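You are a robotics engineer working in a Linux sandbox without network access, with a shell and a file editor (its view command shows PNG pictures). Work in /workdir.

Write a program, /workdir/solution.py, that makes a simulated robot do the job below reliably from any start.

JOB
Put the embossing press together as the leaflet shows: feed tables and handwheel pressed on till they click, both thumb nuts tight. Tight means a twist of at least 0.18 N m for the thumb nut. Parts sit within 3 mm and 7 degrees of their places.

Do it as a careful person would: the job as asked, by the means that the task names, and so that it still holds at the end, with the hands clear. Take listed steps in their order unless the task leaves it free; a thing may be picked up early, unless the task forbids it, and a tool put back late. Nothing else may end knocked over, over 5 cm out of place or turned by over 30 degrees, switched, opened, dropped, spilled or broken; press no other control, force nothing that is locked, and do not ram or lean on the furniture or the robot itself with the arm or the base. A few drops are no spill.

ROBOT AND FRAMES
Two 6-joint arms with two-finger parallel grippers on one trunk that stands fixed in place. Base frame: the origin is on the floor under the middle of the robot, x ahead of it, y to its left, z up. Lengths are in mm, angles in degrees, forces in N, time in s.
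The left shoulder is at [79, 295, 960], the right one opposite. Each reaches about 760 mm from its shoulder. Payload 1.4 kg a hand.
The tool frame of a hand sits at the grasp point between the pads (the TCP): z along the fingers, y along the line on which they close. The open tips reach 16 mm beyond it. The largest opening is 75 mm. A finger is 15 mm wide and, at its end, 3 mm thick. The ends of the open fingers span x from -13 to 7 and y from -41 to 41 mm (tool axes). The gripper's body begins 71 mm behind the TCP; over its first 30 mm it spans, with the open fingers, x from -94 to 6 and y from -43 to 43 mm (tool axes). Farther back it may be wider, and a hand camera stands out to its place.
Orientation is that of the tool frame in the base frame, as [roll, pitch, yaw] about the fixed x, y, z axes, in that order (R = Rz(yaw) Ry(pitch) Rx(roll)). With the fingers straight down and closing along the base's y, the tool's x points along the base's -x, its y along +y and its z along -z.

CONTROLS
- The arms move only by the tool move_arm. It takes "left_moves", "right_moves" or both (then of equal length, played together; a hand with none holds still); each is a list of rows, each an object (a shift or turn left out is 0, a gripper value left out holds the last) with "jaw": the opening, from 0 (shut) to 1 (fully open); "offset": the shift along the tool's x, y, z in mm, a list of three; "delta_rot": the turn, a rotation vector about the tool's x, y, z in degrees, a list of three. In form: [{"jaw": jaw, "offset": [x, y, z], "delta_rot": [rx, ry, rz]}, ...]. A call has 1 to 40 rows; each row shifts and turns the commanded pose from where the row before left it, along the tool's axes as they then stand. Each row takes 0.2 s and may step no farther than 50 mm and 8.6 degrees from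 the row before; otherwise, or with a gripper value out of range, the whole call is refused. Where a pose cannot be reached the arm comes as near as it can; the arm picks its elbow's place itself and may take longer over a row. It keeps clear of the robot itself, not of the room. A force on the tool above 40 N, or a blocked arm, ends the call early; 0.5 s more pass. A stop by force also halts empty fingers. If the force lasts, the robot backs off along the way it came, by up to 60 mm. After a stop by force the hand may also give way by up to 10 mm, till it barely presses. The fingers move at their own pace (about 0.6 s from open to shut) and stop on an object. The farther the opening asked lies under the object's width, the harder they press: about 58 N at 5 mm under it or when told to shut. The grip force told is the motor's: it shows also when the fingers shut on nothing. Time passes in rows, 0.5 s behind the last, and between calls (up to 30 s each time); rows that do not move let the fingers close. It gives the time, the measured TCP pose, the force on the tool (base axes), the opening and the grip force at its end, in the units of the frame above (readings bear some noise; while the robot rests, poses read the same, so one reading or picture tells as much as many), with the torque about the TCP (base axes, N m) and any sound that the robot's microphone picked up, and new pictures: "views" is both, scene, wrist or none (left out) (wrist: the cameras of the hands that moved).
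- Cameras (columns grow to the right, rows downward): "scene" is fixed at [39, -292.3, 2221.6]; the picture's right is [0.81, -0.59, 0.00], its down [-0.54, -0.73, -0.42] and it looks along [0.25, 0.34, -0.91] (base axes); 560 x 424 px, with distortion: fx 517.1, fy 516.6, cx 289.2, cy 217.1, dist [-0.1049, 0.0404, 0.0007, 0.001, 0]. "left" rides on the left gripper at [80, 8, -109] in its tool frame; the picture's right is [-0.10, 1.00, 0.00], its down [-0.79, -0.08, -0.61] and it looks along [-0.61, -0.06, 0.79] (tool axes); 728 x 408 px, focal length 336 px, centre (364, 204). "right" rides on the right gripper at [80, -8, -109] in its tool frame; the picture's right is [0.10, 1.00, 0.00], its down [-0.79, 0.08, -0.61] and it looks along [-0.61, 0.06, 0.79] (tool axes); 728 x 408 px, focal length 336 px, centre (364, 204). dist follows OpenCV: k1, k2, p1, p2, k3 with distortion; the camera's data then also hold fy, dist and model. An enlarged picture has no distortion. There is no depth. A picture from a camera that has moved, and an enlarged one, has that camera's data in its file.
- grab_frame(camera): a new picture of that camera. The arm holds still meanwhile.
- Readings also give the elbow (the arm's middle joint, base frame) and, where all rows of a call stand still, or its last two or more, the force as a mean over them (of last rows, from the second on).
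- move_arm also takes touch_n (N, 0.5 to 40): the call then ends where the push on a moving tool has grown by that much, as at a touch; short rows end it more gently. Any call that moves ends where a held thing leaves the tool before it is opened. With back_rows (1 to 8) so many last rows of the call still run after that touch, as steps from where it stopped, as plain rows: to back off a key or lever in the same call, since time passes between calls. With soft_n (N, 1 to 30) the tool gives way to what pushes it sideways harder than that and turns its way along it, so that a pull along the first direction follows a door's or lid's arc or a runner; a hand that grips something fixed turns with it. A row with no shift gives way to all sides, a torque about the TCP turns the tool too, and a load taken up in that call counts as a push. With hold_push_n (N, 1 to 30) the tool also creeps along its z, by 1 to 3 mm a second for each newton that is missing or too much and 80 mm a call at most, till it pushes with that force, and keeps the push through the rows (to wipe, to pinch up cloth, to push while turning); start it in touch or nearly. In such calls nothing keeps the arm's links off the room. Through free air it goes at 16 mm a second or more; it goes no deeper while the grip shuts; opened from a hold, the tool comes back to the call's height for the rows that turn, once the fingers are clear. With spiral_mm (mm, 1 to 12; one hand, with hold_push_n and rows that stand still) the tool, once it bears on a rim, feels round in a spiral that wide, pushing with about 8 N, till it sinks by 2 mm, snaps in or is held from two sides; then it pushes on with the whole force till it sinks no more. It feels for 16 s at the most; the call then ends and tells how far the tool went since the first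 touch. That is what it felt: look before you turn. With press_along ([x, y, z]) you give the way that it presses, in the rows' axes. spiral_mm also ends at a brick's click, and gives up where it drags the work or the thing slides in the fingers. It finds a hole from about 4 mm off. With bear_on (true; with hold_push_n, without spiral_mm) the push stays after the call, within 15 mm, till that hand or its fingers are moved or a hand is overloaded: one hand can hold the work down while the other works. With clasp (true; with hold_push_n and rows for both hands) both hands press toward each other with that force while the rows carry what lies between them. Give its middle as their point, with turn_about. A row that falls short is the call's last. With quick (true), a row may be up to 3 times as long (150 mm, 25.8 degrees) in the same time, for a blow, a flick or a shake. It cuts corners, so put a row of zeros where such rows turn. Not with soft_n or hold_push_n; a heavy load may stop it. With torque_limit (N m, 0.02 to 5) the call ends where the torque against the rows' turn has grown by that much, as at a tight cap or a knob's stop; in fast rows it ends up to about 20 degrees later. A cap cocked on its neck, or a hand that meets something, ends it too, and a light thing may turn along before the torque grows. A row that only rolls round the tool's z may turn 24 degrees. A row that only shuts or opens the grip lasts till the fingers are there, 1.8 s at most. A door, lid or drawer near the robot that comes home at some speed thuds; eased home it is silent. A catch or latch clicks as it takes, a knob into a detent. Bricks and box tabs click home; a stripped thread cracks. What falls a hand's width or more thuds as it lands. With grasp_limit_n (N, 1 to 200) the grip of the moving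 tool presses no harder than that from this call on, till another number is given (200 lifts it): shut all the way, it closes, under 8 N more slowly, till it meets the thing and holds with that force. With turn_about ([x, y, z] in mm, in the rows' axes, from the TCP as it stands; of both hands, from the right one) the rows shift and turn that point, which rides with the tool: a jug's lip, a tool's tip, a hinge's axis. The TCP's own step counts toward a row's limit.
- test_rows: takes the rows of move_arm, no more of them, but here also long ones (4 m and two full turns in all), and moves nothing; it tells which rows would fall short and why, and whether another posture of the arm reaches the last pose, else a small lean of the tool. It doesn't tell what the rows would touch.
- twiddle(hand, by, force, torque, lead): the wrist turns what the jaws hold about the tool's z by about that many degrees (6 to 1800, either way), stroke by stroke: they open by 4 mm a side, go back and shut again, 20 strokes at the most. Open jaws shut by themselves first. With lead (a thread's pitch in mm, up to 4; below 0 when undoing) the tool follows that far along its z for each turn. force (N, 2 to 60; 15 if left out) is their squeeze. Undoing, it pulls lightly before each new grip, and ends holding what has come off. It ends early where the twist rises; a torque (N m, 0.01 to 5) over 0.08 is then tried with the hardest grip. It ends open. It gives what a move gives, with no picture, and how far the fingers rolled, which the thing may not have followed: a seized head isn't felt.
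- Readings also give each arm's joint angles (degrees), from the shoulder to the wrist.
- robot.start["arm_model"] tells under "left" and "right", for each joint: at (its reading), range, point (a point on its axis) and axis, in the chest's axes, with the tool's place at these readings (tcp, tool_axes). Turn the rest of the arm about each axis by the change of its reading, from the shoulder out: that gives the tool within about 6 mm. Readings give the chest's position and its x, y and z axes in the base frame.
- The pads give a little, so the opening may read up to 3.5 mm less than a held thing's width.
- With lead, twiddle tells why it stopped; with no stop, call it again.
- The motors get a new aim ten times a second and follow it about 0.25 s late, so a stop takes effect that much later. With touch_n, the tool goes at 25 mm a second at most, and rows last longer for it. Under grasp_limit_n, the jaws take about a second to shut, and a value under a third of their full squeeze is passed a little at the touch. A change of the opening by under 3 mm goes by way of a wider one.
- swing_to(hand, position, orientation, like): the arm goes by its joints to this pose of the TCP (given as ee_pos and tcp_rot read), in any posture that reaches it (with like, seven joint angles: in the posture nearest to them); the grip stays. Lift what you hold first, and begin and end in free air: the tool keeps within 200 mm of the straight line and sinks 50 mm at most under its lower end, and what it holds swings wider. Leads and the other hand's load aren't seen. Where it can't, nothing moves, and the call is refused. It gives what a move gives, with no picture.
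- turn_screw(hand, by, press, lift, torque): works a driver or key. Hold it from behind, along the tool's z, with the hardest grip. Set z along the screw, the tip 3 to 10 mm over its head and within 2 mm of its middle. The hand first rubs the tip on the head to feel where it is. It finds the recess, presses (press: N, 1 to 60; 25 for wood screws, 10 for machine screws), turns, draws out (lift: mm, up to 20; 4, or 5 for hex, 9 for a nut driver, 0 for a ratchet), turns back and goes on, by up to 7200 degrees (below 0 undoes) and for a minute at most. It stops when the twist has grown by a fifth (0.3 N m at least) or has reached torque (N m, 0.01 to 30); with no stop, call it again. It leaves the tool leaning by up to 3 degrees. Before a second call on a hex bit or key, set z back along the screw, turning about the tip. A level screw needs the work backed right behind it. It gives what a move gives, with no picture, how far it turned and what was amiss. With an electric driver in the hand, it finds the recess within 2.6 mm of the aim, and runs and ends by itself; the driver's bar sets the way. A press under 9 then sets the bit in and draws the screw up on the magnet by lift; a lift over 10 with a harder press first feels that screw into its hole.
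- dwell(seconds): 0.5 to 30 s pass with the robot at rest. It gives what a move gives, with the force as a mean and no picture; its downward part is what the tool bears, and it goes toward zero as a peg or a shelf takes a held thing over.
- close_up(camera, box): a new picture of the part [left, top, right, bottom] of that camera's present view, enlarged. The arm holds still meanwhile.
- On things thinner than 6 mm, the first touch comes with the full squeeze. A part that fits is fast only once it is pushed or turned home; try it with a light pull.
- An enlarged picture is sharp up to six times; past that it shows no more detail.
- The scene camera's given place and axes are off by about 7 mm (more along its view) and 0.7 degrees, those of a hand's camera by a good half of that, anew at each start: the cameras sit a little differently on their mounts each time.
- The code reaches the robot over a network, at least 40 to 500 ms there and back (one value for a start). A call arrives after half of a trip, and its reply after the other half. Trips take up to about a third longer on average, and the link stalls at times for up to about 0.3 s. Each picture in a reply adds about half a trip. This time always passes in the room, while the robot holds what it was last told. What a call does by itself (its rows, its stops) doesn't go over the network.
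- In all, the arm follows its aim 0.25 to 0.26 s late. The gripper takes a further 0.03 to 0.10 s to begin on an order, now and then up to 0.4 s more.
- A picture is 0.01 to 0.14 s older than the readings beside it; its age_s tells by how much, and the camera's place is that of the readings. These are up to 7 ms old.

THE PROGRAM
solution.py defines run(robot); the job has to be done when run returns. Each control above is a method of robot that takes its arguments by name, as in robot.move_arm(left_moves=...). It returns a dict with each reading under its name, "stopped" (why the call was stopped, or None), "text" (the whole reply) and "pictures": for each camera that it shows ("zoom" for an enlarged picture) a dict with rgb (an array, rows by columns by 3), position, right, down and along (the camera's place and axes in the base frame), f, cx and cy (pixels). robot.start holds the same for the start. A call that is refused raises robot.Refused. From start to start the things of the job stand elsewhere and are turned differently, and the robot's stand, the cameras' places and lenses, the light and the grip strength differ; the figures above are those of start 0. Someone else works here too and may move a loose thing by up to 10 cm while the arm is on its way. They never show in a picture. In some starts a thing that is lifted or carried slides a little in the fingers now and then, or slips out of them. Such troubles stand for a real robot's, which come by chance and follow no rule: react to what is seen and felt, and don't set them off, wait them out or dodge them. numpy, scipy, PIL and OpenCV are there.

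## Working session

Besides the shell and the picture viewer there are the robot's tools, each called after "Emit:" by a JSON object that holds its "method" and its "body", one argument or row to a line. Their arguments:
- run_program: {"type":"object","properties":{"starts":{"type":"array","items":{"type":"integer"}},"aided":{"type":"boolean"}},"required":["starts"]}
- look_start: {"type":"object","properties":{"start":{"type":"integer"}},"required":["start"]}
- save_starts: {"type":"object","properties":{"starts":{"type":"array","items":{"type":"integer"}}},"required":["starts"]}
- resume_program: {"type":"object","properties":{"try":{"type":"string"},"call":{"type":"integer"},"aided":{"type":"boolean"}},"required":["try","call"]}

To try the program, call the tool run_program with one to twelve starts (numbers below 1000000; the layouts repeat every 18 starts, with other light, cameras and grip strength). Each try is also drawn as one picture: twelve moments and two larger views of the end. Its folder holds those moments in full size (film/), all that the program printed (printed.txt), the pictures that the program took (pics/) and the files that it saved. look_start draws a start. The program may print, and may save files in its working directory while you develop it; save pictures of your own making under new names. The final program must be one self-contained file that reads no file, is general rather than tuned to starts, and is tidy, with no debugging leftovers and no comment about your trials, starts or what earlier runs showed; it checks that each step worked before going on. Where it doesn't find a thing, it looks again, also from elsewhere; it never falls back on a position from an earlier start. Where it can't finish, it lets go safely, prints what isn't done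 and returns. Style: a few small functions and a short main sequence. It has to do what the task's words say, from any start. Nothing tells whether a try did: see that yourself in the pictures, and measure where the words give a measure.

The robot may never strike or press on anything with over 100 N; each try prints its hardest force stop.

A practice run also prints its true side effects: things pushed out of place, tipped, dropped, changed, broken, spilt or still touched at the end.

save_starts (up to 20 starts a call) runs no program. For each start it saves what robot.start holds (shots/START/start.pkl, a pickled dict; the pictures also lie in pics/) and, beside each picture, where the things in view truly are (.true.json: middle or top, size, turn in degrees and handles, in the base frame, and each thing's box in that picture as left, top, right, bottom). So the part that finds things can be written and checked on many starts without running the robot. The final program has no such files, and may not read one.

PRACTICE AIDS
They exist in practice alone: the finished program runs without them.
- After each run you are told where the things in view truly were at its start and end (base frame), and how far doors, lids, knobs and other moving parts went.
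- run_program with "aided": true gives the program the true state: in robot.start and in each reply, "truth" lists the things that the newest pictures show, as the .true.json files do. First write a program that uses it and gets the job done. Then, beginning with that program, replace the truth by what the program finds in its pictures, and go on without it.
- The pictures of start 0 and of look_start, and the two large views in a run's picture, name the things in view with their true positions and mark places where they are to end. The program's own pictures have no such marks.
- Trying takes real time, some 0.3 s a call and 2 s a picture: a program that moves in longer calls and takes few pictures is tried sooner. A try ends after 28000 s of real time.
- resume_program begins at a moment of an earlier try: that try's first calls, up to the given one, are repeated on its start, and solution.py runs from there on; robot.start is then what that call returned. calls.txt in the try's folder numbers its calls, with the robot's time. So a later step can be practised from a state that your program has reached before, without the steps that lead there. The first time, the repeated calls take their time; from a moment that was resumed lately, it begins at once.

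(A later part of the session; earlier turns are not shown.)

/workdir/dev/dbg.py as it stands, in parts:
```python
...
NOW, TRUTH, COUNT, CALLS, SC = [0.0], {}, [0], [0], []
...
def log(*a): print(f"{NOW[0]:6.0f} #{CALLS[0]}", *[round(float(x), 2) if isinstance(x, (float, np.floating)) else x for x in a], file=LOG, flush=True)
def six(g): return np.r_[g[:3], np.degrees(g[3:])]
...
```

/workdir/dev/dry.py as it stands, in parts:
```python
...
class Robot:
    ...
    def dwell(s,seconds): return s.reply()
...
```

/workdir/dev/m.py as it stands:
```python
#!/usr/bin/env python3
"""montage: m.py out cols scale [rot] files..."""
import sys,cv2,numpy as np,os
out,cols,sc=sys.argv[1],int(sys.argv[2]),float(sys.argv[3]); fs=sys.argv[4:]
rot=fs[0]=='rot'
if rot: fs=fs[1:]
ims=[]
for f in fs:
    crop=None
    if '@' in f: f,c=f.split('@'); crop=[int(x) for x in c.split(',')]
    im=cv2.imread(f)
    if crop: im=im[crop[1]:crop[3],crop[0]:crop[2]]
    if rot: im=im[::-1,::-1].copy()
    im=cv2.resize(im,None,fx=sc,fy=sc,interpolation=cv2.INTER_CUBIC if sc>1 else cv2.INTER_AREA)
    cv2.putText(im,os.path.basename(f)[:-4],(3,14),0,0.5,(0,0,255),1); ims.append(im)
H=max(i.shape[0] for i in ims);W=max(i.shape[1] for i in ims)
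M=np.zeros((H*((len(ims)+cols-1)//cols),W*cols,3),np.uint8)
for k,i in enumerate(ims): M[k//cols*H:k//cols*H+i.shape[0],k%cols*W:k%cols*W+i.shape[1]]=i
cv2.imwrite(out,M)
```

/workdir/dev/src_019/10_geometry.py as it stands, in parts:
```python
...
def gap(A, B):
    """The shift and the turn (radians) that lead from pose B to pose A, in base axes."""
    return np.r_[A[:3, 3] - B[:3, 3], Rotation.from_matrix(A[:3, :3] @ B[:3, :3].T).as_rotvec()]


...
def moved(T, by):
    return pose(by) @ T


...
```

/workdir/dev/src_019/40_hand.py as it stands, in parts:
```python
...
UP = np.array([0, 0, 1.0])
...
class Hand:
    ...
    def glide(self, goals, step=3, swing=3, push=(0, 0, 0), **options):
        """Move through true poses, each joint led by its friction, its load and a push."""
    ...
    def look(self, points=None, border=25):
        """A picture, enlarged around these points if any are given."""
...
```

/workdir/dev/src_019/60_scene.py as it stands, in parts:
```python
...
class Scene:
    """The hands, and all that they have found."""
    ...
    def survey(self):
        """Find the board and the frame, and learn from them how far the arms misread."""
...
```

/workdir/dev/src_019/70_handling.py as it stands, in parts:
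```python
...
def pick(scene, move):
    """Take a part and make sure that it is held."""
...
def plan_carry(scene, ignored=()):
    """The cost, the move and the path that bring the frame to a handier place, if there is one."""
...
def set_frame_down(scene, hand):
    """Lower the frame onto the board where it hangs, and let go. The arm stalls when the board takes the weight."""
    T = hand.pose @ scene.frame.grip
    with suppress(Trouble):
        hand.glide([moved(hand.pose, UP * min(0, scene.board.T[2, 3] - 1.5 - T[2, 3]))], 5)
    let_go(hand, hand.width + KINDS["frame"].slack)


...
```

```bash
cd /workdir; cat dev/e4.py dev/dbg.py; cat dev/x.sh dev/sum.sh; ls runs/019_start212 | head -30
```

```text
@wrap(Hand, "glide")
def _(old, self, goals, step=3, swing=3, push=(0, 0, 0), **k):
    r = old(self, goals, step, swing, push, **k)
    if self.held is SC[0].frame:
        log("      carry miss", six(gap(goals[-1], self.pose)), "lag", six(gap(self.aim, self.read)), "w", self.width)
    return r
def verbose(f):
    def g(job):
        VERBOSE[0] = True
        try: f(job)
        finally: VERBOSE[0] = False
    return g
STEPS[5].insert, STEPS[5].finish = verbose(start_nut), verbose(drive_nut)
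@wrap(G, "run")
def _(old, robot):
    import builtins
    G["print"] = lambda *a, **k: None if a[0].startswith("Trouble:") else builtins.print(*a, **k)
    try: old(robot)
    except Exception: log(traceback.format_exc()); print("crash")


import pickle, time, os, traceback
np.set_printoptions(precision=1, suppress=True, linewidth=190)
LOG = open("log.txt", "w")
START = int(os.getcwd().split("start")[-1]) if "start" in os.getcwd() else 0
NOW, TRUTH, COUNT, CALLS, SC = [0.0], {}, [0], [0], []
NAMES = {'press frame': 'frame', 'steel roller': 'steel', 'brass roller': 'brass', 'bearing block': 'block', 'bridge bar': 'bridge', 'feed table': 'table', 'thumb nut': 'nut', 'handwheel': 'wheel', 'grey kit board': 'board'}
def log(*a): print(f"{NOW[0]:6.0f} #{CALLS[0]}", *[round(float(x), 2) if isinstance(x, (float, np.floating)) else x for x in a], file=LOG, flush=True)
def six(g): return np.r_[g[:3], np.degrees(g[3:])]
def ypr(T): return np.r_[T[:3, 3], np.degrees(np.arctan2(T[1, 0], T[0, 0])), np.degrees(np.arccos(np.clip(T[2, 2], -1, 1)))]
def true(kind, T):
    c = apply(T, SHAPES[kind].corners); c = (c.min(0) + c.max(0)) / 2
    L = TRUTH.get(kind)
    if not L: return ""
    t = min(L, key=lambda t: np.linalg.norm(c - t["centre"]))
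    return f"true{t['centre']} y{t['yaw']} t{t['tilt']} err{c - t['centre']}"
def rel(kind, T, F):
    """measured minus true, of a part relative to the frame, in the frame's axes"""
    if not TRUTH.get(kind) or not TRUTH.get("frame"): return ""
    mid = lambda k, T: (apply(T, SHAPES[k].corners).min(0) + apply(T, SHAPES[k].corners).max(0)) / 2
    c, f = mid(kind, T), mid("frame", F); tf = TRUTH["frame"][0]
    t = min(TRUTH[kind], key=lambda t: np.linalg.norm(c - f - np.array(t["centre"]) + tf["centre"]))
    yaw = np.degrees(np.arctan2(F[1, 0], F[0, 0])); yaw += (tf["yaw"] - yaw + 90) % 180 - 90
    return f"relerr{(c - f) @ F[:3, :3] - (np.array(t['centre']) - tf['centre']) @ turn('z', yaw)[:3, :3]}"
def draw(view, items, tag, **extra):
    im = view.rgb[:, :, ::-1].copy()
    for i, (shape, T) in enumerate(items):
        for u in view.edges(shape, T, [x for j, x in enumerate(items) if j != i])[1]:
            cv2.circle(im, (int(round(u[0] * 8)), int(round(u[1] * 8))), 4, [(0, 0, 255), (0, 255, 0), (0, 255, 255)][i % 3], -1, cv2.LINE_AA, 3)
    COUNT[0] += 1
    name = f"o{COUNT[0]:03d}_{tag}"
    cv2.imwrite(name + ".jpg", im[::-1, ::-1], [1, 90])
    sc = SC[0]
    pickle.dump(dict(png=cv2.imencode(".png", view.rgb)[1], f=view.f, cx=view.centre[0] + .5, cy=view.centre[1] + .5, eye=view.eye, tool=view.screens[0][1], width=view.width,
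                     items=[T for _, T in items], board=sc.board.T, frame=sc.frame.T, loose=[(p.kind, p.T, p.grip) for p in sc.loose], seated=[(p.kind, p.seat) for p in sc.seated],
                     truth=dict(TRUTH), **extra), open(name + ".pkl", "wb"))
    return name
class Proxy:
    def __init__(self, robot): self.r, self.start, self.Refused = robot, robot.start, robot.Refused; self.take(robot.start)
    def take(self, reply):
        NOW[0] = reply.get("t", NOW[0]); new = {}
        for t in reply.get("truth") or []:
            if t["name"] in NAMES: new.setdefault(NAMES[t["name"]], []).append(t)
        TRUTH.update(new)
        for line in reply["text"].splitlines():
            if line.startswith("heard") or "out of reach" in line: log("   !!", line[:150])
        if reply.get("stopped"): log("   !! stopped", reply["stopped"])
        return reply
    def __getattr__(self, name):
        def call(**k):
            CALLS[0] += 1
            try: return self.take(getattr(self.r, name)(**k))
            except self.Refused as e: log("   !! refused", name, e); raise
        return call
def wrap(owner, name):
    def deco(f):
        old = owner[name] if isinstance(owner, dict) else getattr(owner, name)
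        new = lambda *a, **k: f(old, *a, **k)
        owner.__setitem__(name, new) if isinstance(owner, dict) else setattr(owner, name, new)
    return deco
G = globals(); LAST = [None]
def kind_of(shape): return next((k for k, s in SHAPES.items() if s is shape), "frame")
@wrap(Scene, "__init__")
def _(old, self, robot): SC.append(self); old(self, Proxy(robot))
@wrap(Hand, "look")
def _(old, self, points=None, *a):
    v = LAST[0] = old(self, points, *a); v.width = self.width
    if points is None: log("look", self.side, draw(v, SC[0].things(), "wide"), self.q)
    return v
@wrap(G, "spot_board")
def _(old, view):
    f = old(view); log("board", f.score, f.count, ypr(f.T), true("board", f.T)); return f
@wrap(G, "recognise")
def _(old, view, name, shape, place, board, known):
    t = time.process_time(); f = old(view, name, shape, place, board, known)
    log("recognise", name, place, "->", f.score, f.count, ypr(f.T), true(name, f.T), draw(view, [(shape, f.T)], "r_" + name, place=place, score=f.score), f"{time.process_time() - t:.1f}s"); return f
@wrap(G, "belief")
def _(old, *a):
    r = old(*a)
    if r > 0.25: log("   plausible", r)
    return r
@wrap(Scene, "look_closer")
def _(old, self, kind, place): log("CLOSER", kind, place); old(self, kind, place)
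@wrap(G, "locate")
def _(old, view, shape, T, reach, screens=(), *a):
    t = time.process_time(); f = old(view, shape, T, reach, screens, *a); k = kind_of(shape)
    log("locate", k, reach, f.score, f.count, "moved", six(gap(f.T, T)), true(k, f.T), draw(view, [(shape, f.T), *(screens if k == "frame" else [])], "l_" + k, start=T, reach=reach), f"{time.process_time() - t:.1f}s"); return f
@wrap(G, "lettering")
def _(old, *a):
    r = old(*a); log("   lettering", r); return r
@wrap(Scene, "learn")
def _(old, self, hand, *a):
    old(self, hand, *a); log("   learn", hand.side, hand.bias, "board", ypr(self.board.T), "frame", self.frame.T is not None and ypr(self.frame.T))
@wrap(Scene, "search")
def _(old, self, *a):
    old(self, *a)
    for p in self.loose: log("   have", p.kind, ypr(p.T))
    log("   frame", ypr(self.frame.T), "rests", [T[:2, 3] for _, T in self.rests], "missing", [k for k in KIT if self.missing(k)])
def show(m): return f"{m.part.kind} {m.hand.side} cost {m.cost:.1f} w{m.grasp.width} tilt{m.grasp.tilt} skew{m.grasp.skew} from {ypr(m.start)} to {ypr(m.goal)} {'SEAT' if m.seat is not None else 'STAGE'}"
@wrap(G, "pick")
def _(old, scene, move):
    log("PICK", show(move)); r = old(scene, move); h = move.hand
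    log("   held width", h.width, "grip", six(gap(h.held.grip, inv(move.grasp.T))), "q", h.q); return r
@wrap(G, "plan_carry")
def _(old, scene, ignored=()):
    t = time.process_time(); r = old(scene, ignored); log("plan_carry", len(ignored), ypr(scene.frame.T), r[0], r[1] and show(r[1]), f"{time.process_time() - t:.1f}s"); return r
@wrap(G, "persist")
def _(old, scene, action, tries):
    return old(scene, lambda: watched(action), tries)
def watched(action):
    try: return action()
    except Exception as trouble:
        log("TROUBLE", trouble, "|", " < ".join(f.name for f in traceback.extract_tb(trouble.__traceback__)[::-1] if f.name not in ("<lambda>", "_")))
        if not isinstance(trouble, Trouble): log("Error", traceback.format_exc())
        raise
@wrap(G, "recover")
def _(old, scene): watched(lambda: old(scene))
@wrap(G, "withdraw")
def _(old, scene): old(scene); log("END", [h.parked for h in scene.hands])
@wrap(Fitting, "gauge")
def _(old, self, *a):
    g = self.part.grip
    try: old(self, *a)
    finally:
        T = self.hand.pose @ self.part.grip; F = self.scene.frame.T
        log("  gauge", self.part.kind, "grip moved", six(gap(self.part.grip, g)), "in seat axes", six(gap(inv(F) @ T, self.seat)), rel(self.part.kind, T, F), "w", self.hand.width)
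@wrap(Fitting, "height")
def _(old, self, *a):
    r = old(self, *a); log("    height", r); return r
FITS = [None]
@wrap(G, "best")
def _(old, fits): FITS[0] = old(fits); return FITS[0]
@wrap(Fitting, "sight")
def _(old, self, *a):
    r = old(self, *a); F = self.scene.frame.T; f = FITS[0]
    log("  sight", self.part.kind, f.score, f.count, "in seat axes", six(gap(inv(F) @ f.T, self.seat)), rel(self.part.kind, f.T, F), draw(LAST[0], [(self.part.shape, f.T)], "s_" + self.part.kind)); return r
@wrap(Scene, "seat")
def _(old, self, part, seat): old(self, part, seat); log("SEATED", part.kind)
@wrap(Hand, "land")
def _(old, self, T, *a, **k):
    try: old(self, T, *a, **k)
    finally: log("    land", self.side, six(gap(T, self.pose)))
@wrap(Hand, "follow")
def _(old, self, aims=(), opening=None, rest=0, **k):
    r = old(self, aims, opening, rest, **k)
    if VERBOSE[0]: log("      f", len(aims), opening, "tq", np.round(self.torque, 2).tolist(), "z", self.pose[2, 3], "roll", self.q[5], "lag", six(gap(self.aim, self.read)), "w", self.width)
    return r
VERBOSE = [False]
#!/bin/bash
# solution.py = whole program + logging + experiment files
cd /workdir; cat src/[0-9]*.py > dev/lib.py; cat dev/lib.py dev/dbg.py "$@" > solution.py; python3 -m py_compile solution.py
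#!/bin/bash
# one line per start: events
for d in $(ls -d /workdir/runs/$1_start* | sort -V); do
python3 - $d <<'P'
import sys,re
out=[];t=0
for l in open(sys.argv[1]+'/log.txt'):
    m=re.match(r'\s*(\d+) #(\d+) (.*)',l)
    if not m:
        if 'Error' in l: out.append('CRASH '+l.strip()[:100])
        continue
    t,c,x=m.groups()
    if x.startswith('SEATED'): out.append(x[7:9].upper())
    elif x.startswith('PICK'):
        if 'STAGE' in x: out.append('>'+x[5:7])
    elif x.startswith('TROUBLE'): out.append(f'[#{c} '+re.sub(r'the |stopped in row \d+ \(\w+ hand\): |; .*','',x[8:].split(' | ')[0])[:48]+']')
    elif x.startswith('CLOSER'): out.append('?'+x[7:9])
    elif 'heard' in x and re.search('thud|crack|pop',x): out.append('!'+re.search('thud|crack|pop',x).group(0)+'#'+c)
print(sys.argv[1].split('start')[1],f'{t}s',' '.join(out))
P
done
calls.txt
film
film.png
log.txt
o001_wide.jpg
o001_wide.pkl
o002_wide.jpg
o002_wide.pkl
o003_wide.jpg
o003_wide.pkl
o004_wide.jpg
o004_wide.pkl
o005_r_frame.jpg
o005_r_frame.pkl
o006_l_frame.jpg
o006_l_frame.pkl
o007_l_frame.jpg
o007_l_frame.pkl
o008_wide.jpg
o008_wide.pkl
o009_l_frame.jpg
o009_l_frame.pkl
o010_l_frame.jpg
o010_l_frame.pkl
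o011_wide.jpg
o011_wide.pkl
o012_r_bridge.jpg
o012_r_bridge.pkl
o013_r_wheel.jpg
o013_r_wheel.pkl
```

View /workdir/runs/019_start212/film.png

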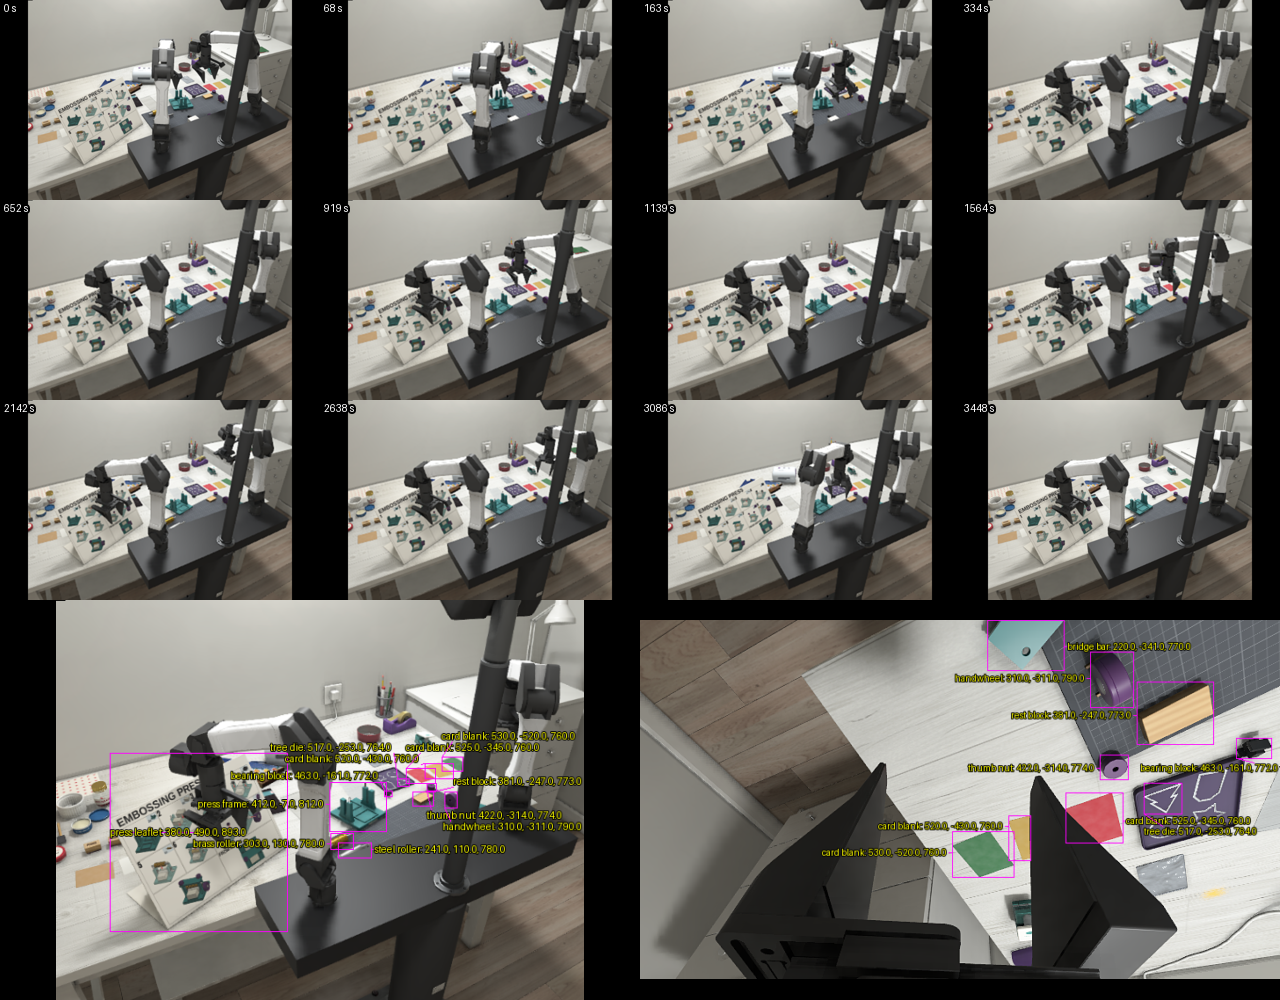

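```bash
cd /workdir; grep -h "carry miss\|PICK frame\|held width 1[12]" runs/019_start2*/log.txt | cut -c1-200; cd runs/019_start212; python3 ../../dev/m.py /tmp/a.png 2 1 o008_wide.jpg o011_wide.jpg o069_l_frame.jpg o070_l_frame.jpg o082_wide.jpg o091_wide.jpg
```

```text
   108 #85 PICK frame right cost 3.5 w11.9 tilt-30 skew0 from [ 594.1  -35.3  767.6 -110.8    1.2] to [470.  -29.6 765.4 -89.    0. ] STAGE
   123 #92    held width 12.0 grip [-1.8  0.  -0.   0.   0.   0. ] q [25.7 57.9 53.3 47.9 21.3 43.6]
   127 #93       carry miss [-9.6 -3.6 -5.5 -1.1  1.2  1.3] lag [ 40.9  37.3  67.6   9.9 -12.7   1.1] w 12.0
   137 #101 PICK frame right cost 0.4 w11.9 tilt-10 skew0 from [479.9 -27.  765.7 -89.9   1.6] to [470.  -29.6 765.4 -89.    0. ] STAGE
   148 #108    held width 11.9 grip [ 0.   0.  -0.5  0.   0.   0. ] q [26.5 49.4 67.2 53.7  5.1 27. ]
   150 #109       carry miss [-5.   0.1 -4.6 -0.3  0.9  0.7] lag [13.5 29.2 45.1  8.2 -5.1  1.8] w 11.9
   151 #110       carry miss [-0.4  0.1 -6.8 -0.1  0.1 -0.2] lag [20.7 30.3 44.7  8.7 -6.5  0.8] w 11.9
   284 #199 PICK frame right cost 0.4 w11.9 tilt-10 skew0 from [476.8 -31.5 766.1 -90.1   2.7] to [471.  -85.6 765.4 -74.    0. ] STAGE
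   298 #211 PICK frame right cost 0.4 w11.9 tilt-10 skew0 from [476.4 -31.1 766.4 -89.7   1.8] to [471.  -85.6 765.4 -74.    0. ] STAGE
   310 #222 PICK frame right cost 0.4 w11.9 tilt-10 skew0 from [476.3 -30.9 766.5 -89.6   1.7] to [471.  -85.6 765.4 -74.    0. ] STAGE
   321 #229    held width 11.7 grip [-0.3  0.  -1.5  0.   0.   0. ] q [26.2 48.3 69.6 52.5  5.  26.4]
   323 #230       carry miss [  1.2 -12.4  -2.6  -1.9  -0.2   0.2] lag [17.6  7.8 42.4  5.4 -5.2  0.7] w 11.8
   324 #231       carry miss [ 0.2 -0.9 -6.1 -0.1  0.1 -0. ] lag [18.5 19.6 40.5  7.2 -5.3  0.4] w 11.8
   118 #89 PICK frame right cost 6.1 w11.9 tilt-40 skew0 from [583.6 -42.3 766.7   3.    1.5] to [ 428.5 -188.2  765.5  -74.8    0. ] STAGE
   133 #96    held width 11.9 grip [ 0.9  0.  -0.3  0.   0.   0. ] q [ 19.7  59.3  53.   57.  -39.9 -65.5]
   140 #97       carry miss [-1.4 -1.2 -5.   0.   0.2  0.5] lag [ 55.2  12.4  56.4   2.3 -15.5  -0.9] w 11.9
   141 #98       carry miss [-0.3  0.2 -6.9  0.1  0.1  0.1] lag [ 56.5  13.4  54.3   2.4 -15.5  -0.8] w 11.9
   236 #159 PICK frame right cost 0.1 w11.9 tilt0 skew0 from [ 426.8 -192.4  766.8  -74.6    0.9] to [428.  -48.2 765.5 -74.8   0. ] STAGE
   250 #167    held width 11.8 grip [-0.2  0.  -0.9  0.   0.   0. ] q [ 9.3 40.5 84.4 57.3 -1.  -3.4]
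   254 #168       carry miss [ 4.4  7.7 -7.   1.  -1.   0.3] lag [-2.9 26.2 31.9  7.4 -0.3  0.2] w 11.9
   255 #169       carry miss [ 0.4  0.9 -8.1 -0.1 -0.   0.1] lag [-9.2 17.7 29.9  5.8  1.4  0.1] w 11.8
    96 #73 PICK frame left cost 1.0 w11.9 tilt-20 skew0 from [553.8 159.2 766.3 -94.5   3. ] to [379.8 -22.5 766.6 -74.    0. ] STAGE
   115 #82    held width 12.1 grip [-0.3  0.  -2.   0.   0.   0. ] q [-12.4  52.5  61.9  45.2  -2.2  -5.1]
   122 #83       carry miss [-2.9  1.6 -8.9  0.2  0.8 -0.4] lag [ 35.7 -43.1  49.  -11.9  -9.5   1.3] w 12.1
   155 #102 PICK frame right cost 0.8 w11.9 tilt0 skew0 from [ 538.5 -115.   766.3 -177.5    1.5] to [376.6 -30.6 765.8 -60.3   0. ] STAGE
   171 #110    held width 11.8 grip [-0.2  0.  -0.8  0.   0.   0. ] q [ 17.5  48.1  70.5  64.9  -1.4 105.5]
   178 #111       carry miss [ 2.4  1.4 -6.1 -0.  -0.3 -0.2] lag [-7.9 15.9 28.7  5.3  1.7  0.3] w 11.9
   178 #112       carry miss [ 0.3 -0.  -8.3 -0.   0.  -0. ] lag [-10.3  13.8  26.1   5.    2.1   0.2] w 11.9
   148 #106 PICK frame left cost 2.2 w11.9 tilt-20 skew0 from [523.9  89.2 765.6  45.3   0.8] to [372.2 -45.2 766.6 -62.1   0. ] STAGE
   166 #115    held width 12.2 grip [0.1 0.  0.  0.  0.  0. ] q [-29.3  47.7  71.3  44.9   5.1  13. ]
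   172 #116       carry miss [ 7.1 -2.1 -6.3 -0.5 -1.2  0. ] lag [ 22.8 -30.7  32.7  -9.   -6.   -1.7] w 12.1
   174 #117       carry miss [-0.  -0.9 -7.3  0.  -0.1  0.1] lag [ 14.7 -26.5  30.1  -8.   -4.2  -1.3] w 12.1
   136 #93 PICK frame left cost 0.2 w11.9 tilt0 skew0 from [391.9  60.9 766.6 -89.2   0.6] to [372.4  23.9 766.1 -74.4   0. ] STAGE
   151 #100    held width 11.9 grip [-2.2  0.  -1.9  0.   0.   0. ] q [-28.6  38.9  86.9  53.9  -2.1 -30.1]
   154 #101       carry miss [-4.9 -3.  -4.  -0.5  0.4 -0.1] lag [  8.7 -33.8  32.8  -9.5  -2.8  -0.3] w 11.9
   155 #102       carry miss [-0.5 -0.5 -6.1  0.   0.  -0.1] lag [ 14.  -30.9  30.8  -8.8  -3.5  -0.2] w 11.9
   121 #75 PICK frame left cost 1.7 w11.9 tilt-20 skew0 from [529.2   0.6 766.9 -69.3   0.6] to [474.6 -26.7 765.5 -75.    0. ] STAGE
   150 #84    held width 11.9 grip [-1.2  0.  -3.8  0.   0.   0. ] q [-31.   54.9  58.   54.6 -13.9 -46.5]
   153 #85       carry miss [-9.5 -0.4 -5.5  0.7  1.1 -1.3] lag [ 22.6 -38.3  55.6  -9.8  -8.3  -1.2] w 11.9
   155 #86       carry miss [-0.4 -0.1 -8.9  0.1  0.2 -0.1] lag [ 34.8 -39.1  55.9 -10.6  -9.8  -0.3] w 11.9
   165 #93 PICK frame right cost 1.1 w11.9 tilt-20 skew0 from [484.1 -24.1 767.5 -74.    0.5] to [474.6 -26.7 765.5 -75.    0. ] STAGE
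   192 #102    held width 11.9 grip [-1.3  0.  -1.7  0.   0.   0. ] q [28.5 45.  76.  39.7  5.5 12.9]
   194 #103       carry miss [-5.9 -4.7 -3.4 -0.8  0.4 -0. ] lag [27.3 27.9 56.1  8.3 -9.  -0.3] w 11.9
   195 #104       carry miss [ 0.  -0.4 -6.  -0.  -0.   0. ] lag [34.6 33.4 56.3  9.5 -9.8 -0. ] w 11.9
   405 #215 PICK frame right cost 0.5 w11.9 tilt-10 skew0 from [479.1 -29.9 768.2 -74.9   0.8] to [376.6 -54.7 765.5 -75.    0. ] STAGE
   427 #224    held width 12.1 grip [ 0.5  0.  -0.8  0.   0.   0. ] q [27.8 54.5 57.5 58.5  3.6 14. ]
   431 #225       carry miss [-7.6 -1.4 -1.5 -0.2  1.1  0.8] lag [ 7.  23.3 31.1  6.7 -3.   1. ] w 12.1
   433 #226       carry miss [ 0.  -0.2 -4.1 -0.   0.2  0. ] lag [13.3 25.9 27.8  7.3 -3.8  0.9] w 12.1
   174 #122 PICK frame left cost 2.8 w11.9 tilt-30 skew0 from [423.7 -44.3 767.2 165.2   3.5] to [392.5 -36.5 765.3 -75.9   0. ] STAGE
   193 #130    held width 11.9 grip [-0.6  0.  -0.5  0.   0.   0. ] q [-39.1  41.5  82.3  43.5  29.5  66.4]
   199 #131       carry miss [ -5.8 -16.9 -12.5  -2.5   0.3   0.1] lag [ 18.7 -16.8  42.9  -2.8  -8.3   0.2] w 12.1
   200 #132       carry miss [ -3.4  -1.7 -13.8  -0.1   0.7   0. ] lag [17.  -1.2 39.   0.5 -7.2 -0.4] w 12.1
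   212 #120 PICK frame right cost 7.7 w11.9 tilt0 skew0 from [ 526.9 -110.9  766.8  175.2    2. ] to [ 463.9 -107.4  765.5  -45.2    0. ] STAGE
   232 #126    held width 11.7 grip [-0.   0.  -1.8  0.   0.   0. ] q [ 18.5  45.9  74.7  61.7  -2.4 111.4]
   239 #127       carry miss [ 1.5 -4.3 -7.4 -1.3 -0.2  0.6] lag [-9.7  3.8 33.4  1.8  0.6  1.2] w 11.7
   240 #128       carry miss [  0.1  -0.3 -10.1  -0.1   0.1   0.1] lag [-9.6  6.8 30.9  2.7  0.6  0.5] w 11.7
   564 #305 PICK frame right cost 0.2 w11.9 tilt0 skew0 from [ 464.5 -104.3  771.8  -46.1    0.1] to [366.1 -37.1 765.5 -60.2   0. ] STAGE
   588 #314    held width 12.2 grip [-0.7  0.  -1.4  0.   0.   0. ] q [ 32.6  54.1  59.6  67.1  -1.4 -12.9]
   593 #315       carry miss [ 3.5 -1.7 -6.8  0.1 -0.6  0.2] lag [ 6.1 -9.4 26.1 -1.8 -3.3  0. ] w 12.2
   594 #316       carry miss [ 0.3 -0.1 -8.8  0.1  0.1 -0. ] lag [  4.3 -11.   23.9  -2.3  -2.5   0.1] w 12.2
   152 #112 PICK frame left cost 0.5 w11.9 tilt-10 skew0 from [514.7  76.8 766.5 -49.3   0.3] to [ 477.4  107.7  766.1 -102.3    0. ] STAGE
   169 #119    held width 12.0 grip [0.4 0.  0.1 0.  0.  0. ] q [-25.2  47.   70.7  56.4 -10.2 -64. ]
   172 #120       carry miss [-2.8  3.3 -4.4  0.8  0.9 -0.2] lag [ 17.7 -17.3  41.1  -6.6  -5.2  -0.9] w 12.1
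   174 #121       carry miss [-0.5  0.3 -6.9  0.2  0.3 -0.2] lag [ 23.  -20.5  40.4  -7.1  -6.5  -0.7] w 12.1
   314 #211 PICK frame right cost 0.0 w11.9 tilt0 skew0 from [426.8 -50.2 767.9 -89.2   0.3] to [347.6 -61.1 765.9 -74.1   0. ] STAGE
   334 #221    held width 11.9 grip [ 0.5  0.  -0.5  0.   0.   0. ] q [25.4 47.8 70.9 60.8 -1.9 22. ]
   337 #222       carry miss [-6.5 -5.4 -2.  -1.1  0.7  0.8] lag [-10.7  14.1  26.9   5.4   1.3   1.6] w 12.0
   338 #223       carry miss [-0.1 -0.3 -4.8 -0.1  0.1 -0. ] lag [-0.9 20.2 25.4  6.5 -0.   0.7] w 12.0
```

View /tmp/a.png

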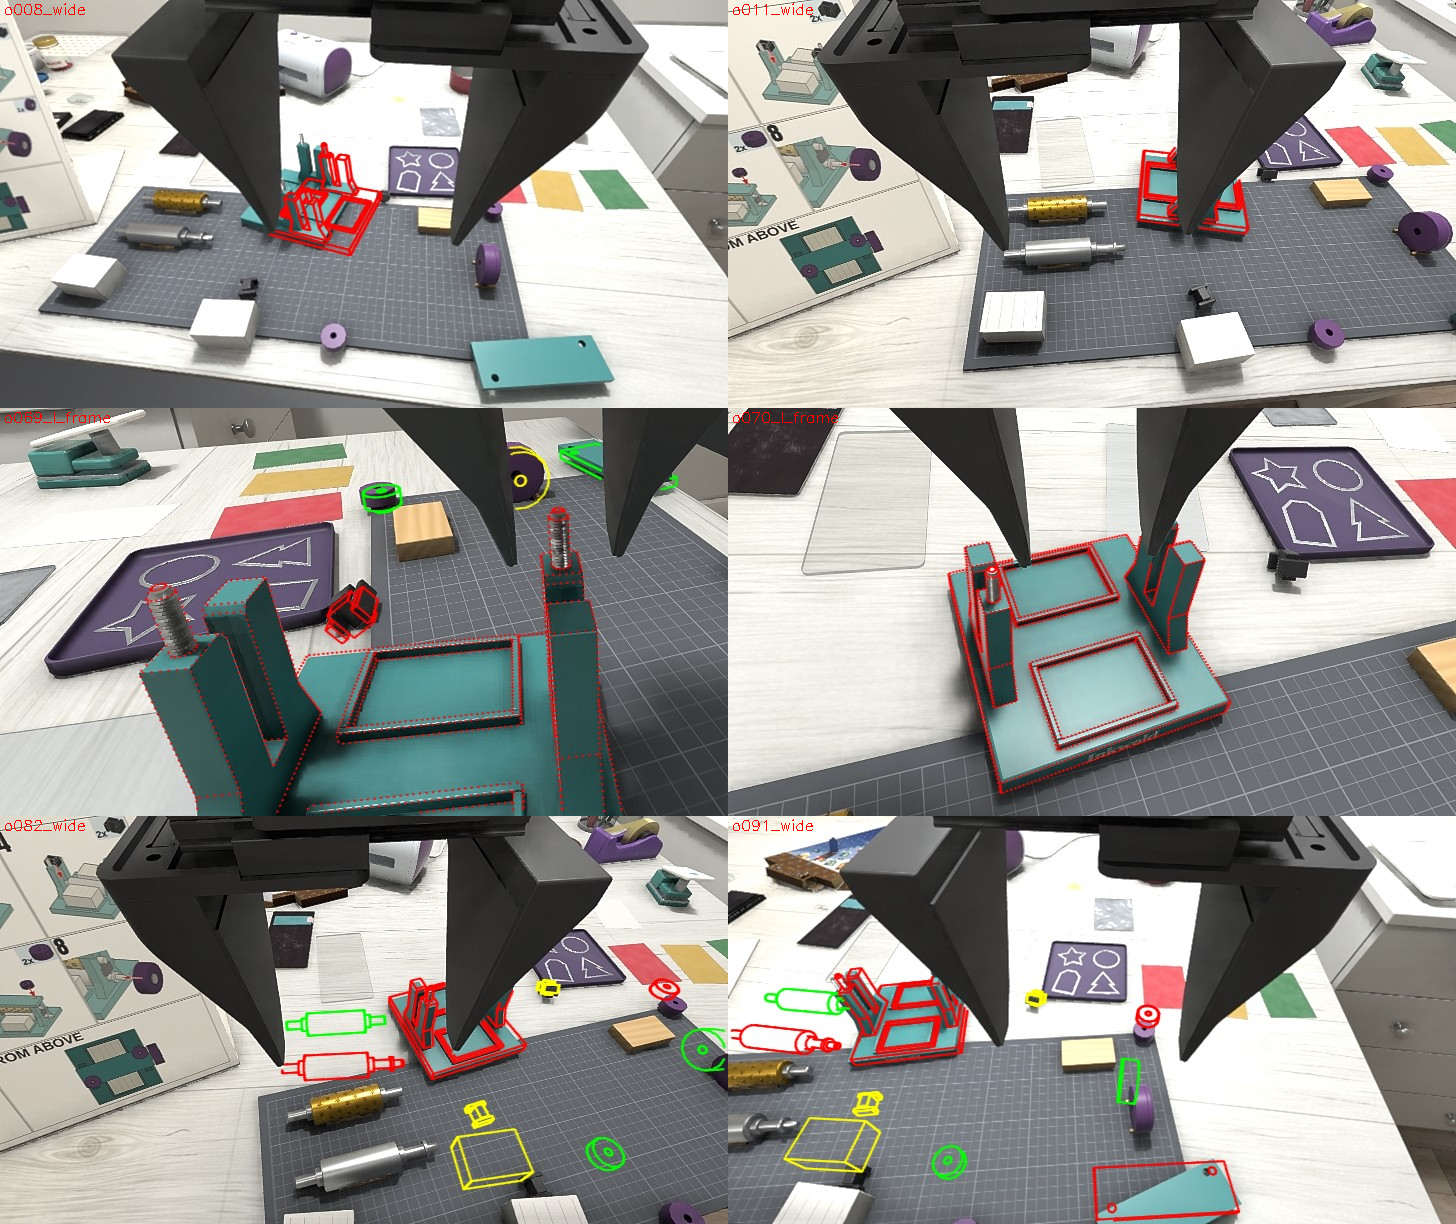

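```bash
cd /workdir; cat > dev/e5.py <<'E'

def run(robot):
    scene = Scene(robot)
    scene.survey()
    cost, move, path = plan_carry(scene)
    hand = move.hand
    pick(scene, move)
    T0 = hand.pose
    def tell(tag):
        v = hand.look()
        log("HANG", tag, "hand", six(gap(hand.pose, T0)), "true", [(t["centre"], t["yaw"], t["tilt"]) for t in TRUTH["frame"]], "w", hand.width)
    tell("held")
    hand.glide([T0, T0]); tell("loaded")
    for h in (8, 16, 25, 35, 45):
        hand.glide([moved(T0, UP * h)], 12, 7); tell(h)
    hand.robot.dwell(seconds=5); tell("dwelt")
    hand.glide([moved(T0, UP * 10)], 5); tell("down 10")
    set_frame_down(scene, hand); tell("down")
E
bash dev/x.sh dev/e5.py
```

```text
(no output)
```

Emit:
{"method": "run_program", "body": {
  "starts": [212,200,201,207],
  "aided": true
}}

```text
start 212: the program ran to its end; ended at 85 s after 60 calls; force stops 0; side effects: none; picture: runs/020_start212/film.png
truly, at the start (base frame, mm): press frame middle [437.0, -38.0, 813.0], turned 166.0 degrees; steel roller middle [351.0, 132.0, 780.0], turned 180.0 degrees; brass roller middle [416.0, 140.0, 780.0], turned 180.0 degrees; bearing block middle [463.0, -160.0, 772.0], turned -8.0 degrees; bearing block middle [286.0, -11.0, 775.0], turned 13.0 degrees; feed table middle [277.0, 185.0, 781.0], turned -93.0 degrees; thumb nut middle [448.0, -319.0, 774.0], turned -51.0 degrees; feed table middle [238.0, -6.0, 781.0], turned 94.0 degrees; thumb nut middle [238.0, -124.0, 774.0], turned -107.0 degrees; handwheel middle [341.0, -295.0, 790.0], turned 180.0 degrees; grey kit board middle [345.0, -50.0, 765.0], turned -90.0 degrees; rest block middle [420.0, -245.0, 773.0], turned -90.0 degrees; tag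 die middle [512.0, -199.0, 764.0], turned -98.0 degrees; tree die middle [517.0, -253.0, 764.0], turned -84.0 degrees; cutting plate middle [545.0, 131.0, 761.0], turned -85.0 degrees; die tray middle [540.0, -225.0, 765.0], turned -87.0 degrees
truly, at the end (base frame, mm): press frame middle [436.0, -42.0, 813.0], turned 166.0 degrees; steel roller middle [351.0, 132.0, 780.0], turned 180.0 degrees; brass roller middle [416.0, 140.0, 780.0], turned 180.0 degrees; bearing block middle [463.0, -160.0, 772.0], turned -10.0 degrees; bearing block middle [286.0, -11.0, 775.0], turned 13.0 degrees; bridge bar middle [237.0, -335.0, 770.0], turned 100.0 degrees; thumb nut middle [448.0, -319.0, 774.0], turned -51.0 degrees; feed table middle [238.0, -6.0, 781.0], turned 94.0 degrees; thumb nut middle [238.0, -124.0, 774.0], turned -107.0 degrees; handwheel middle [341.0, -295.0, 790.0], turned 180.0 degrees; grey kit board middle [345.0, -50.0, 765.0], turned -90.0 degrees; frosted plastic shim middle [565.0, -85.0, 760.0], turned -97.0 degrees; tag die middle [512.0, -199.0, 764.0], turned -98.0 degrees; rest block middle [420.0, -245.0, 773.0], turned -90.0 degrees; cutting plate middle [545.0, 131.0, 761.0], turned -85.0 degrees; star die middle [570.0, -198.0, 764.0], turned -78.0 degrees

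start 200: the program crashed; ended at 51 s after 36 calls; force stops 0; side effects: press frame is still touched; picture: runs/020_start200/film.png
truly, at the start (base frame, mm): press frame middle [590.0, -46.0, 814.0], turned -112.0 degrees; steel roller middle [551.0, 132.0, 780.0], turned 180.0 degrees; brass roller middle [616.0, 140.0, 780.0], turned 180.0 degrees; bearing block middle [456.0, -292.0, 775.0], turned -98.0 degrees; bearing block middle [465.0, -356.0, 771.0], turned -97.0 degrees; bridge bar middle [589.0, -368.0, 770.0], turned 157.0 degrees; feed table middle [469.0, 210.0, 781.0], turned -162.0 degrees; thumb nut middle [598.0, -177.0, 774.0], turned 55.0 degrees; feed table middle [419.0, -148.0, 779.0], turned 101.0 degrees; thumb nut middle [415.0, 53.0, 768.0], turned -160.0 degrees; handwheel middle [541.0, -295.0, 790.0], turned 180.0 degrees; press leaflet middle [580.0, 490.0, 893.0], turned -68.0 degrees
truly, at the end (base frame, mm): press frame middle [588.0, -47.0, 815.0], turned -112.0 degrees; steel roller middle [551.0, 132.0, 780.0], turned 180.0 degrees; brass roller middle [616.0, 140.0, 780.0], turned 180.0 degrees; bearing block middle [456.0, -292.0, 775.0], turned -98.0 degrees; bearing block middle [465.0, -356.0, 771.0], turned -97.0 degrees; bridge bar middle [589.0, -368.0, 770.0], turned 157.0 degrees; feed table middle [469.0, 210.0, 781.0], turned -162.0 degrees; thumb nut middle [598.0, -177.0, 774.0], turned 55.0 degrees; feed table middle [419.0, -148.0, 779.0], turned 101.0 degrees; thumb nut middle [415.0, 53.0, 768.0], turned -160.0 degrees; handwheel middle [541.0, -295.0, 790.0], turned 180.0 degrees; grey kit board middle [545.0, -50.0, 765.0], turned -90.0 degrees; rest block middle [620.0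, -245.0, 773.0], turned -90.0 degrees; tag die middle [712.0, -199.0, 764.0], turned -98.0 degrees; frosted plastic shim middle [765.0, -85.0, 760.0], turned -97.0 degrees; tree die middle [717.0, -253.0, 764.0], turned -84.0 degrees
Traceback (most recent call last):
  File "solution.py", line 1943, in run
    hand.glide([moved(T0, UP * h)], 12, 7); tell(h)
    ~~~~~~~~~~^^^^^^^^^^^^^^^^^^^^^^^^^^^^
  File "solution.py", line 734, in glide
    self.follow(aims, **options)
    ~~~~~~~~~~~^^^^^^^^^^^^^^^^^
  File "solution.py", line 1838, in <lambda>
    new = lambda *a, **k: f(old, *a, **k)
                          ~^^^^^^^^^^^^^^
  File "solution.py", line 1925, in _
    r = old(self, aims, opening, rest, **k)
  File "solution.py", line 711, in follow
    self.check(reply)
    ~~~~~~~~~~^^^^^^^
  File "solution.py", line 697, in check
    raise Trouble(f"the {self.side} arm: {reply['stopped'] or 'the part has slipped out'}")
<run_path>.Trouble: the right arm: stopped in row 1 (right hand): the arm was blocked; the commanded pose is now the measured one

start 201: the program crashed; ended at 56 s after 39 calls; force stops 0; side effects: none; picture: runs/020_start201/film.png
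truly, at the start (base frame, mm): press frame middle [573.0, -43.0, 813.0], turned 3.0 degrees; steel roller middle [501.0, 132.0, 780.0], turned 180.0 degrees; brass roller middle [566.0, 140.0, 780.0], turned 180.0 degrees; bearing block middle [405.0, -380.0, 769.0], turned 170.0 degrees; bearing block middle [552.0, -349.0, 770.0], turned -113.0 degrees; bridge bar middle [570.0, -245.0, 778.0], turned -90.0 degrees; feed table middle [408.0, 102.0, 781.0], turned 43.0 degrees; thumb nut middle [369.0, -318.0, 768.0], turned -130.0 degrees; feed table middle [395.0, -69.0, 781.0], turned 174.0 degrees; thumb nut middle [601.0, -150.0, 774.0], turned 162.0 degrees; handwheel middle [491.0, -295.0, 790.0], turned 180.0 degrees; press leaflet middle [530.0, 490.0, 893.0], turned -68.0 degrees
truly, at the end (base frame, mm): press frame middle [573.0, -43.0, 813.0], turned 3.0 degrees; steel roller middle [501.0, 132.0, 780.0], turned 180.0 degrees; brass roller middle [566.0, 140.0, 780.0], turned 180.0 degrees; bearing block middle [405.0, -380.0, 769.0], turned 170.0 degrees; bearing block middle [552.0, -349.0, 770.0], turned -113.0 degrees; bridge bar middle [570.0, -245.0, 778.0], turned -90.0 degrees; feed table middle [408.0, 102.0, 781.0], turned 43.0 degrees; thumb nut middle [369.0, -318.0, 768.0], turned -130.0 degrees; feed table middle [395.0, -69.0, 781.0], turned 174.0 degrees; thumb nut middle [601.0, -150.0, 774.0], turned 162.0 degrees; handwheel middle [491.0, -295.0, 790.0], turned 180.0 degrees; grey kit board middle [495.0, -50.0, 765.0], turned -90.0 degrees; press leaflet middle [530.0, 490.0, 893.0], turned -68.0 degrees; cutting plate middle [695.0, 131.0, 761.0], turned -85.0 degrees; magnetic sheet middle [767.0, 220.0, 763.0], turned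 -93.0 degrees
Traceback (most recent call last):
  File "solution.py", line 1932, in run
    scene.survey()
    ~~~~~~~~~~~~^^
  File "solution.py", line 1015, in survey
    raise Trouble("the press frame was not found")
<run_path>.Trouble: the press frame was not found

start 207: the program crashed; ended at 59 s after 37 calls; force stops 0; side effects: none; picture: runs/020_start207/film.png
truly, at the start (base frame, mm): press frame middle [530.0, -112.0, 813.0], turned -177.0 degrees; steel roller middle [451.0, 82.0, 780.0], turned 180.0 degrees; brass roller middle [516.0, 90.0, 780.0], turned 180.0 degrees; bearing block middle [320.0, -345.0, 769.0], turned 62.0 degrees; bearing block middle [383.0, -221.0, 775.0], turned 89.0 degrees; bridge bar middle [520.0, -295.0, 778.0], turned -90.0 degrees; feed table middle [377.0, 135.0, 781.0], turned -93.0 degrees; thumb nut middle [340.0, -238.0, 774.0], turned 74.0 degrees; feed table middle [417.0, -148.0, 781.0], turned -119.0 degrees; thumb nut middle [329.0, -87.0, 772.0], turned -119.0 degrees; handwheel middle [441.0, -345.0, 790.0], turned 180.0 degrees; press leaflet middle [480.0, 440.0, 893.0], turned -68.0 degrees; grey kit board middle [445.0, -100.0, 765.0], turned -90.0 degrees; rest block middle [520.0, -295.0, 773.0], turned -90.0 degrees; tag die middle [612.0, -249.0, 764.0], turned -98.0 degrees; tree die middle [617.0, -303.0, 764.0], turned -84.0 degrees
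truly, at the end (base frame, mm): press frame middle [525.0, -114.0, 813.0], turned -177.0 degrees; steel roller middle [451.0, 82.0, 780.0], turned 180.0 degrees; brass roller middle [516.0, 90.0, 780.0], turned 180.0 degrees; bearing block middle [320.0, -345.0, 769.0], turned 62.0 degrees; bearing block middle [383.0, -221.0, 775.0], turned 89.0 degrees; bridge bar middle [520.0, -295.0, 778.0], turned -90.0 degrees; feed table middle [377.0, 135.0, 781.0], turned -93.0 degrees; thumb nut middle [340.0, -238.0, 774.0], turned 74.0 degrees; feed table middle [417.0, -148.0, 781.0], turned -119.0 degrees; thumb nut middle [329.0, -87.0, 772.0], turned -119.0 degrees; handwheel middle [441.0, -345.0, 790.0], turned 180.0 degrees; grey kit board middle [445.0, -100.0, 765.0], turned -90.0 degrees; frosted plastic shim middle [665.0, -135.0, 760.0], turned -97.0 degrees; tag die middle [612.0, -249.0, 764.0], turned -98.0 degrees; rest block middle [520.0, -295.0, 773.0], turned -90.0 degrees; star die middle [670.0, -248.0, 764.0], turned -78.0 degrees
Traceback (most recent call last):
  File "solution.py", line 1943, in run
    hand.glide([moved(T0, UP * h)], 12, 7); tell(h)
    ~~~~~~~~~~^^^^^^^^^^^^^^^^^^^^^^^^^^^^
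  File "solution.py", line 734, in glide
    self.follow(aims, **options)
    ~~~~~~~~~~~^^^^^^^^^^^^^^^^^
  File "solution.py", line 1838, in <lambda>
    new = lambda *a, **k: f(old, *a, **k)
                          ~^^^^^^^^^^^^^^
  File "solution.py", line 1925, in _
    r = old(self, aims, opening, rest, **k)
  File "solution.py", line 711, in follow
    self.check(reply)
    ~~~~~~~~~~^^^^^^^
  File "solution.py", line 697, in check
    raise Trouble(f"the {self.side} arm: {reply['stopped'] or 'the part has slipped out'}")
<run_path>.Trouble: the right arm: the part has slipped out
```

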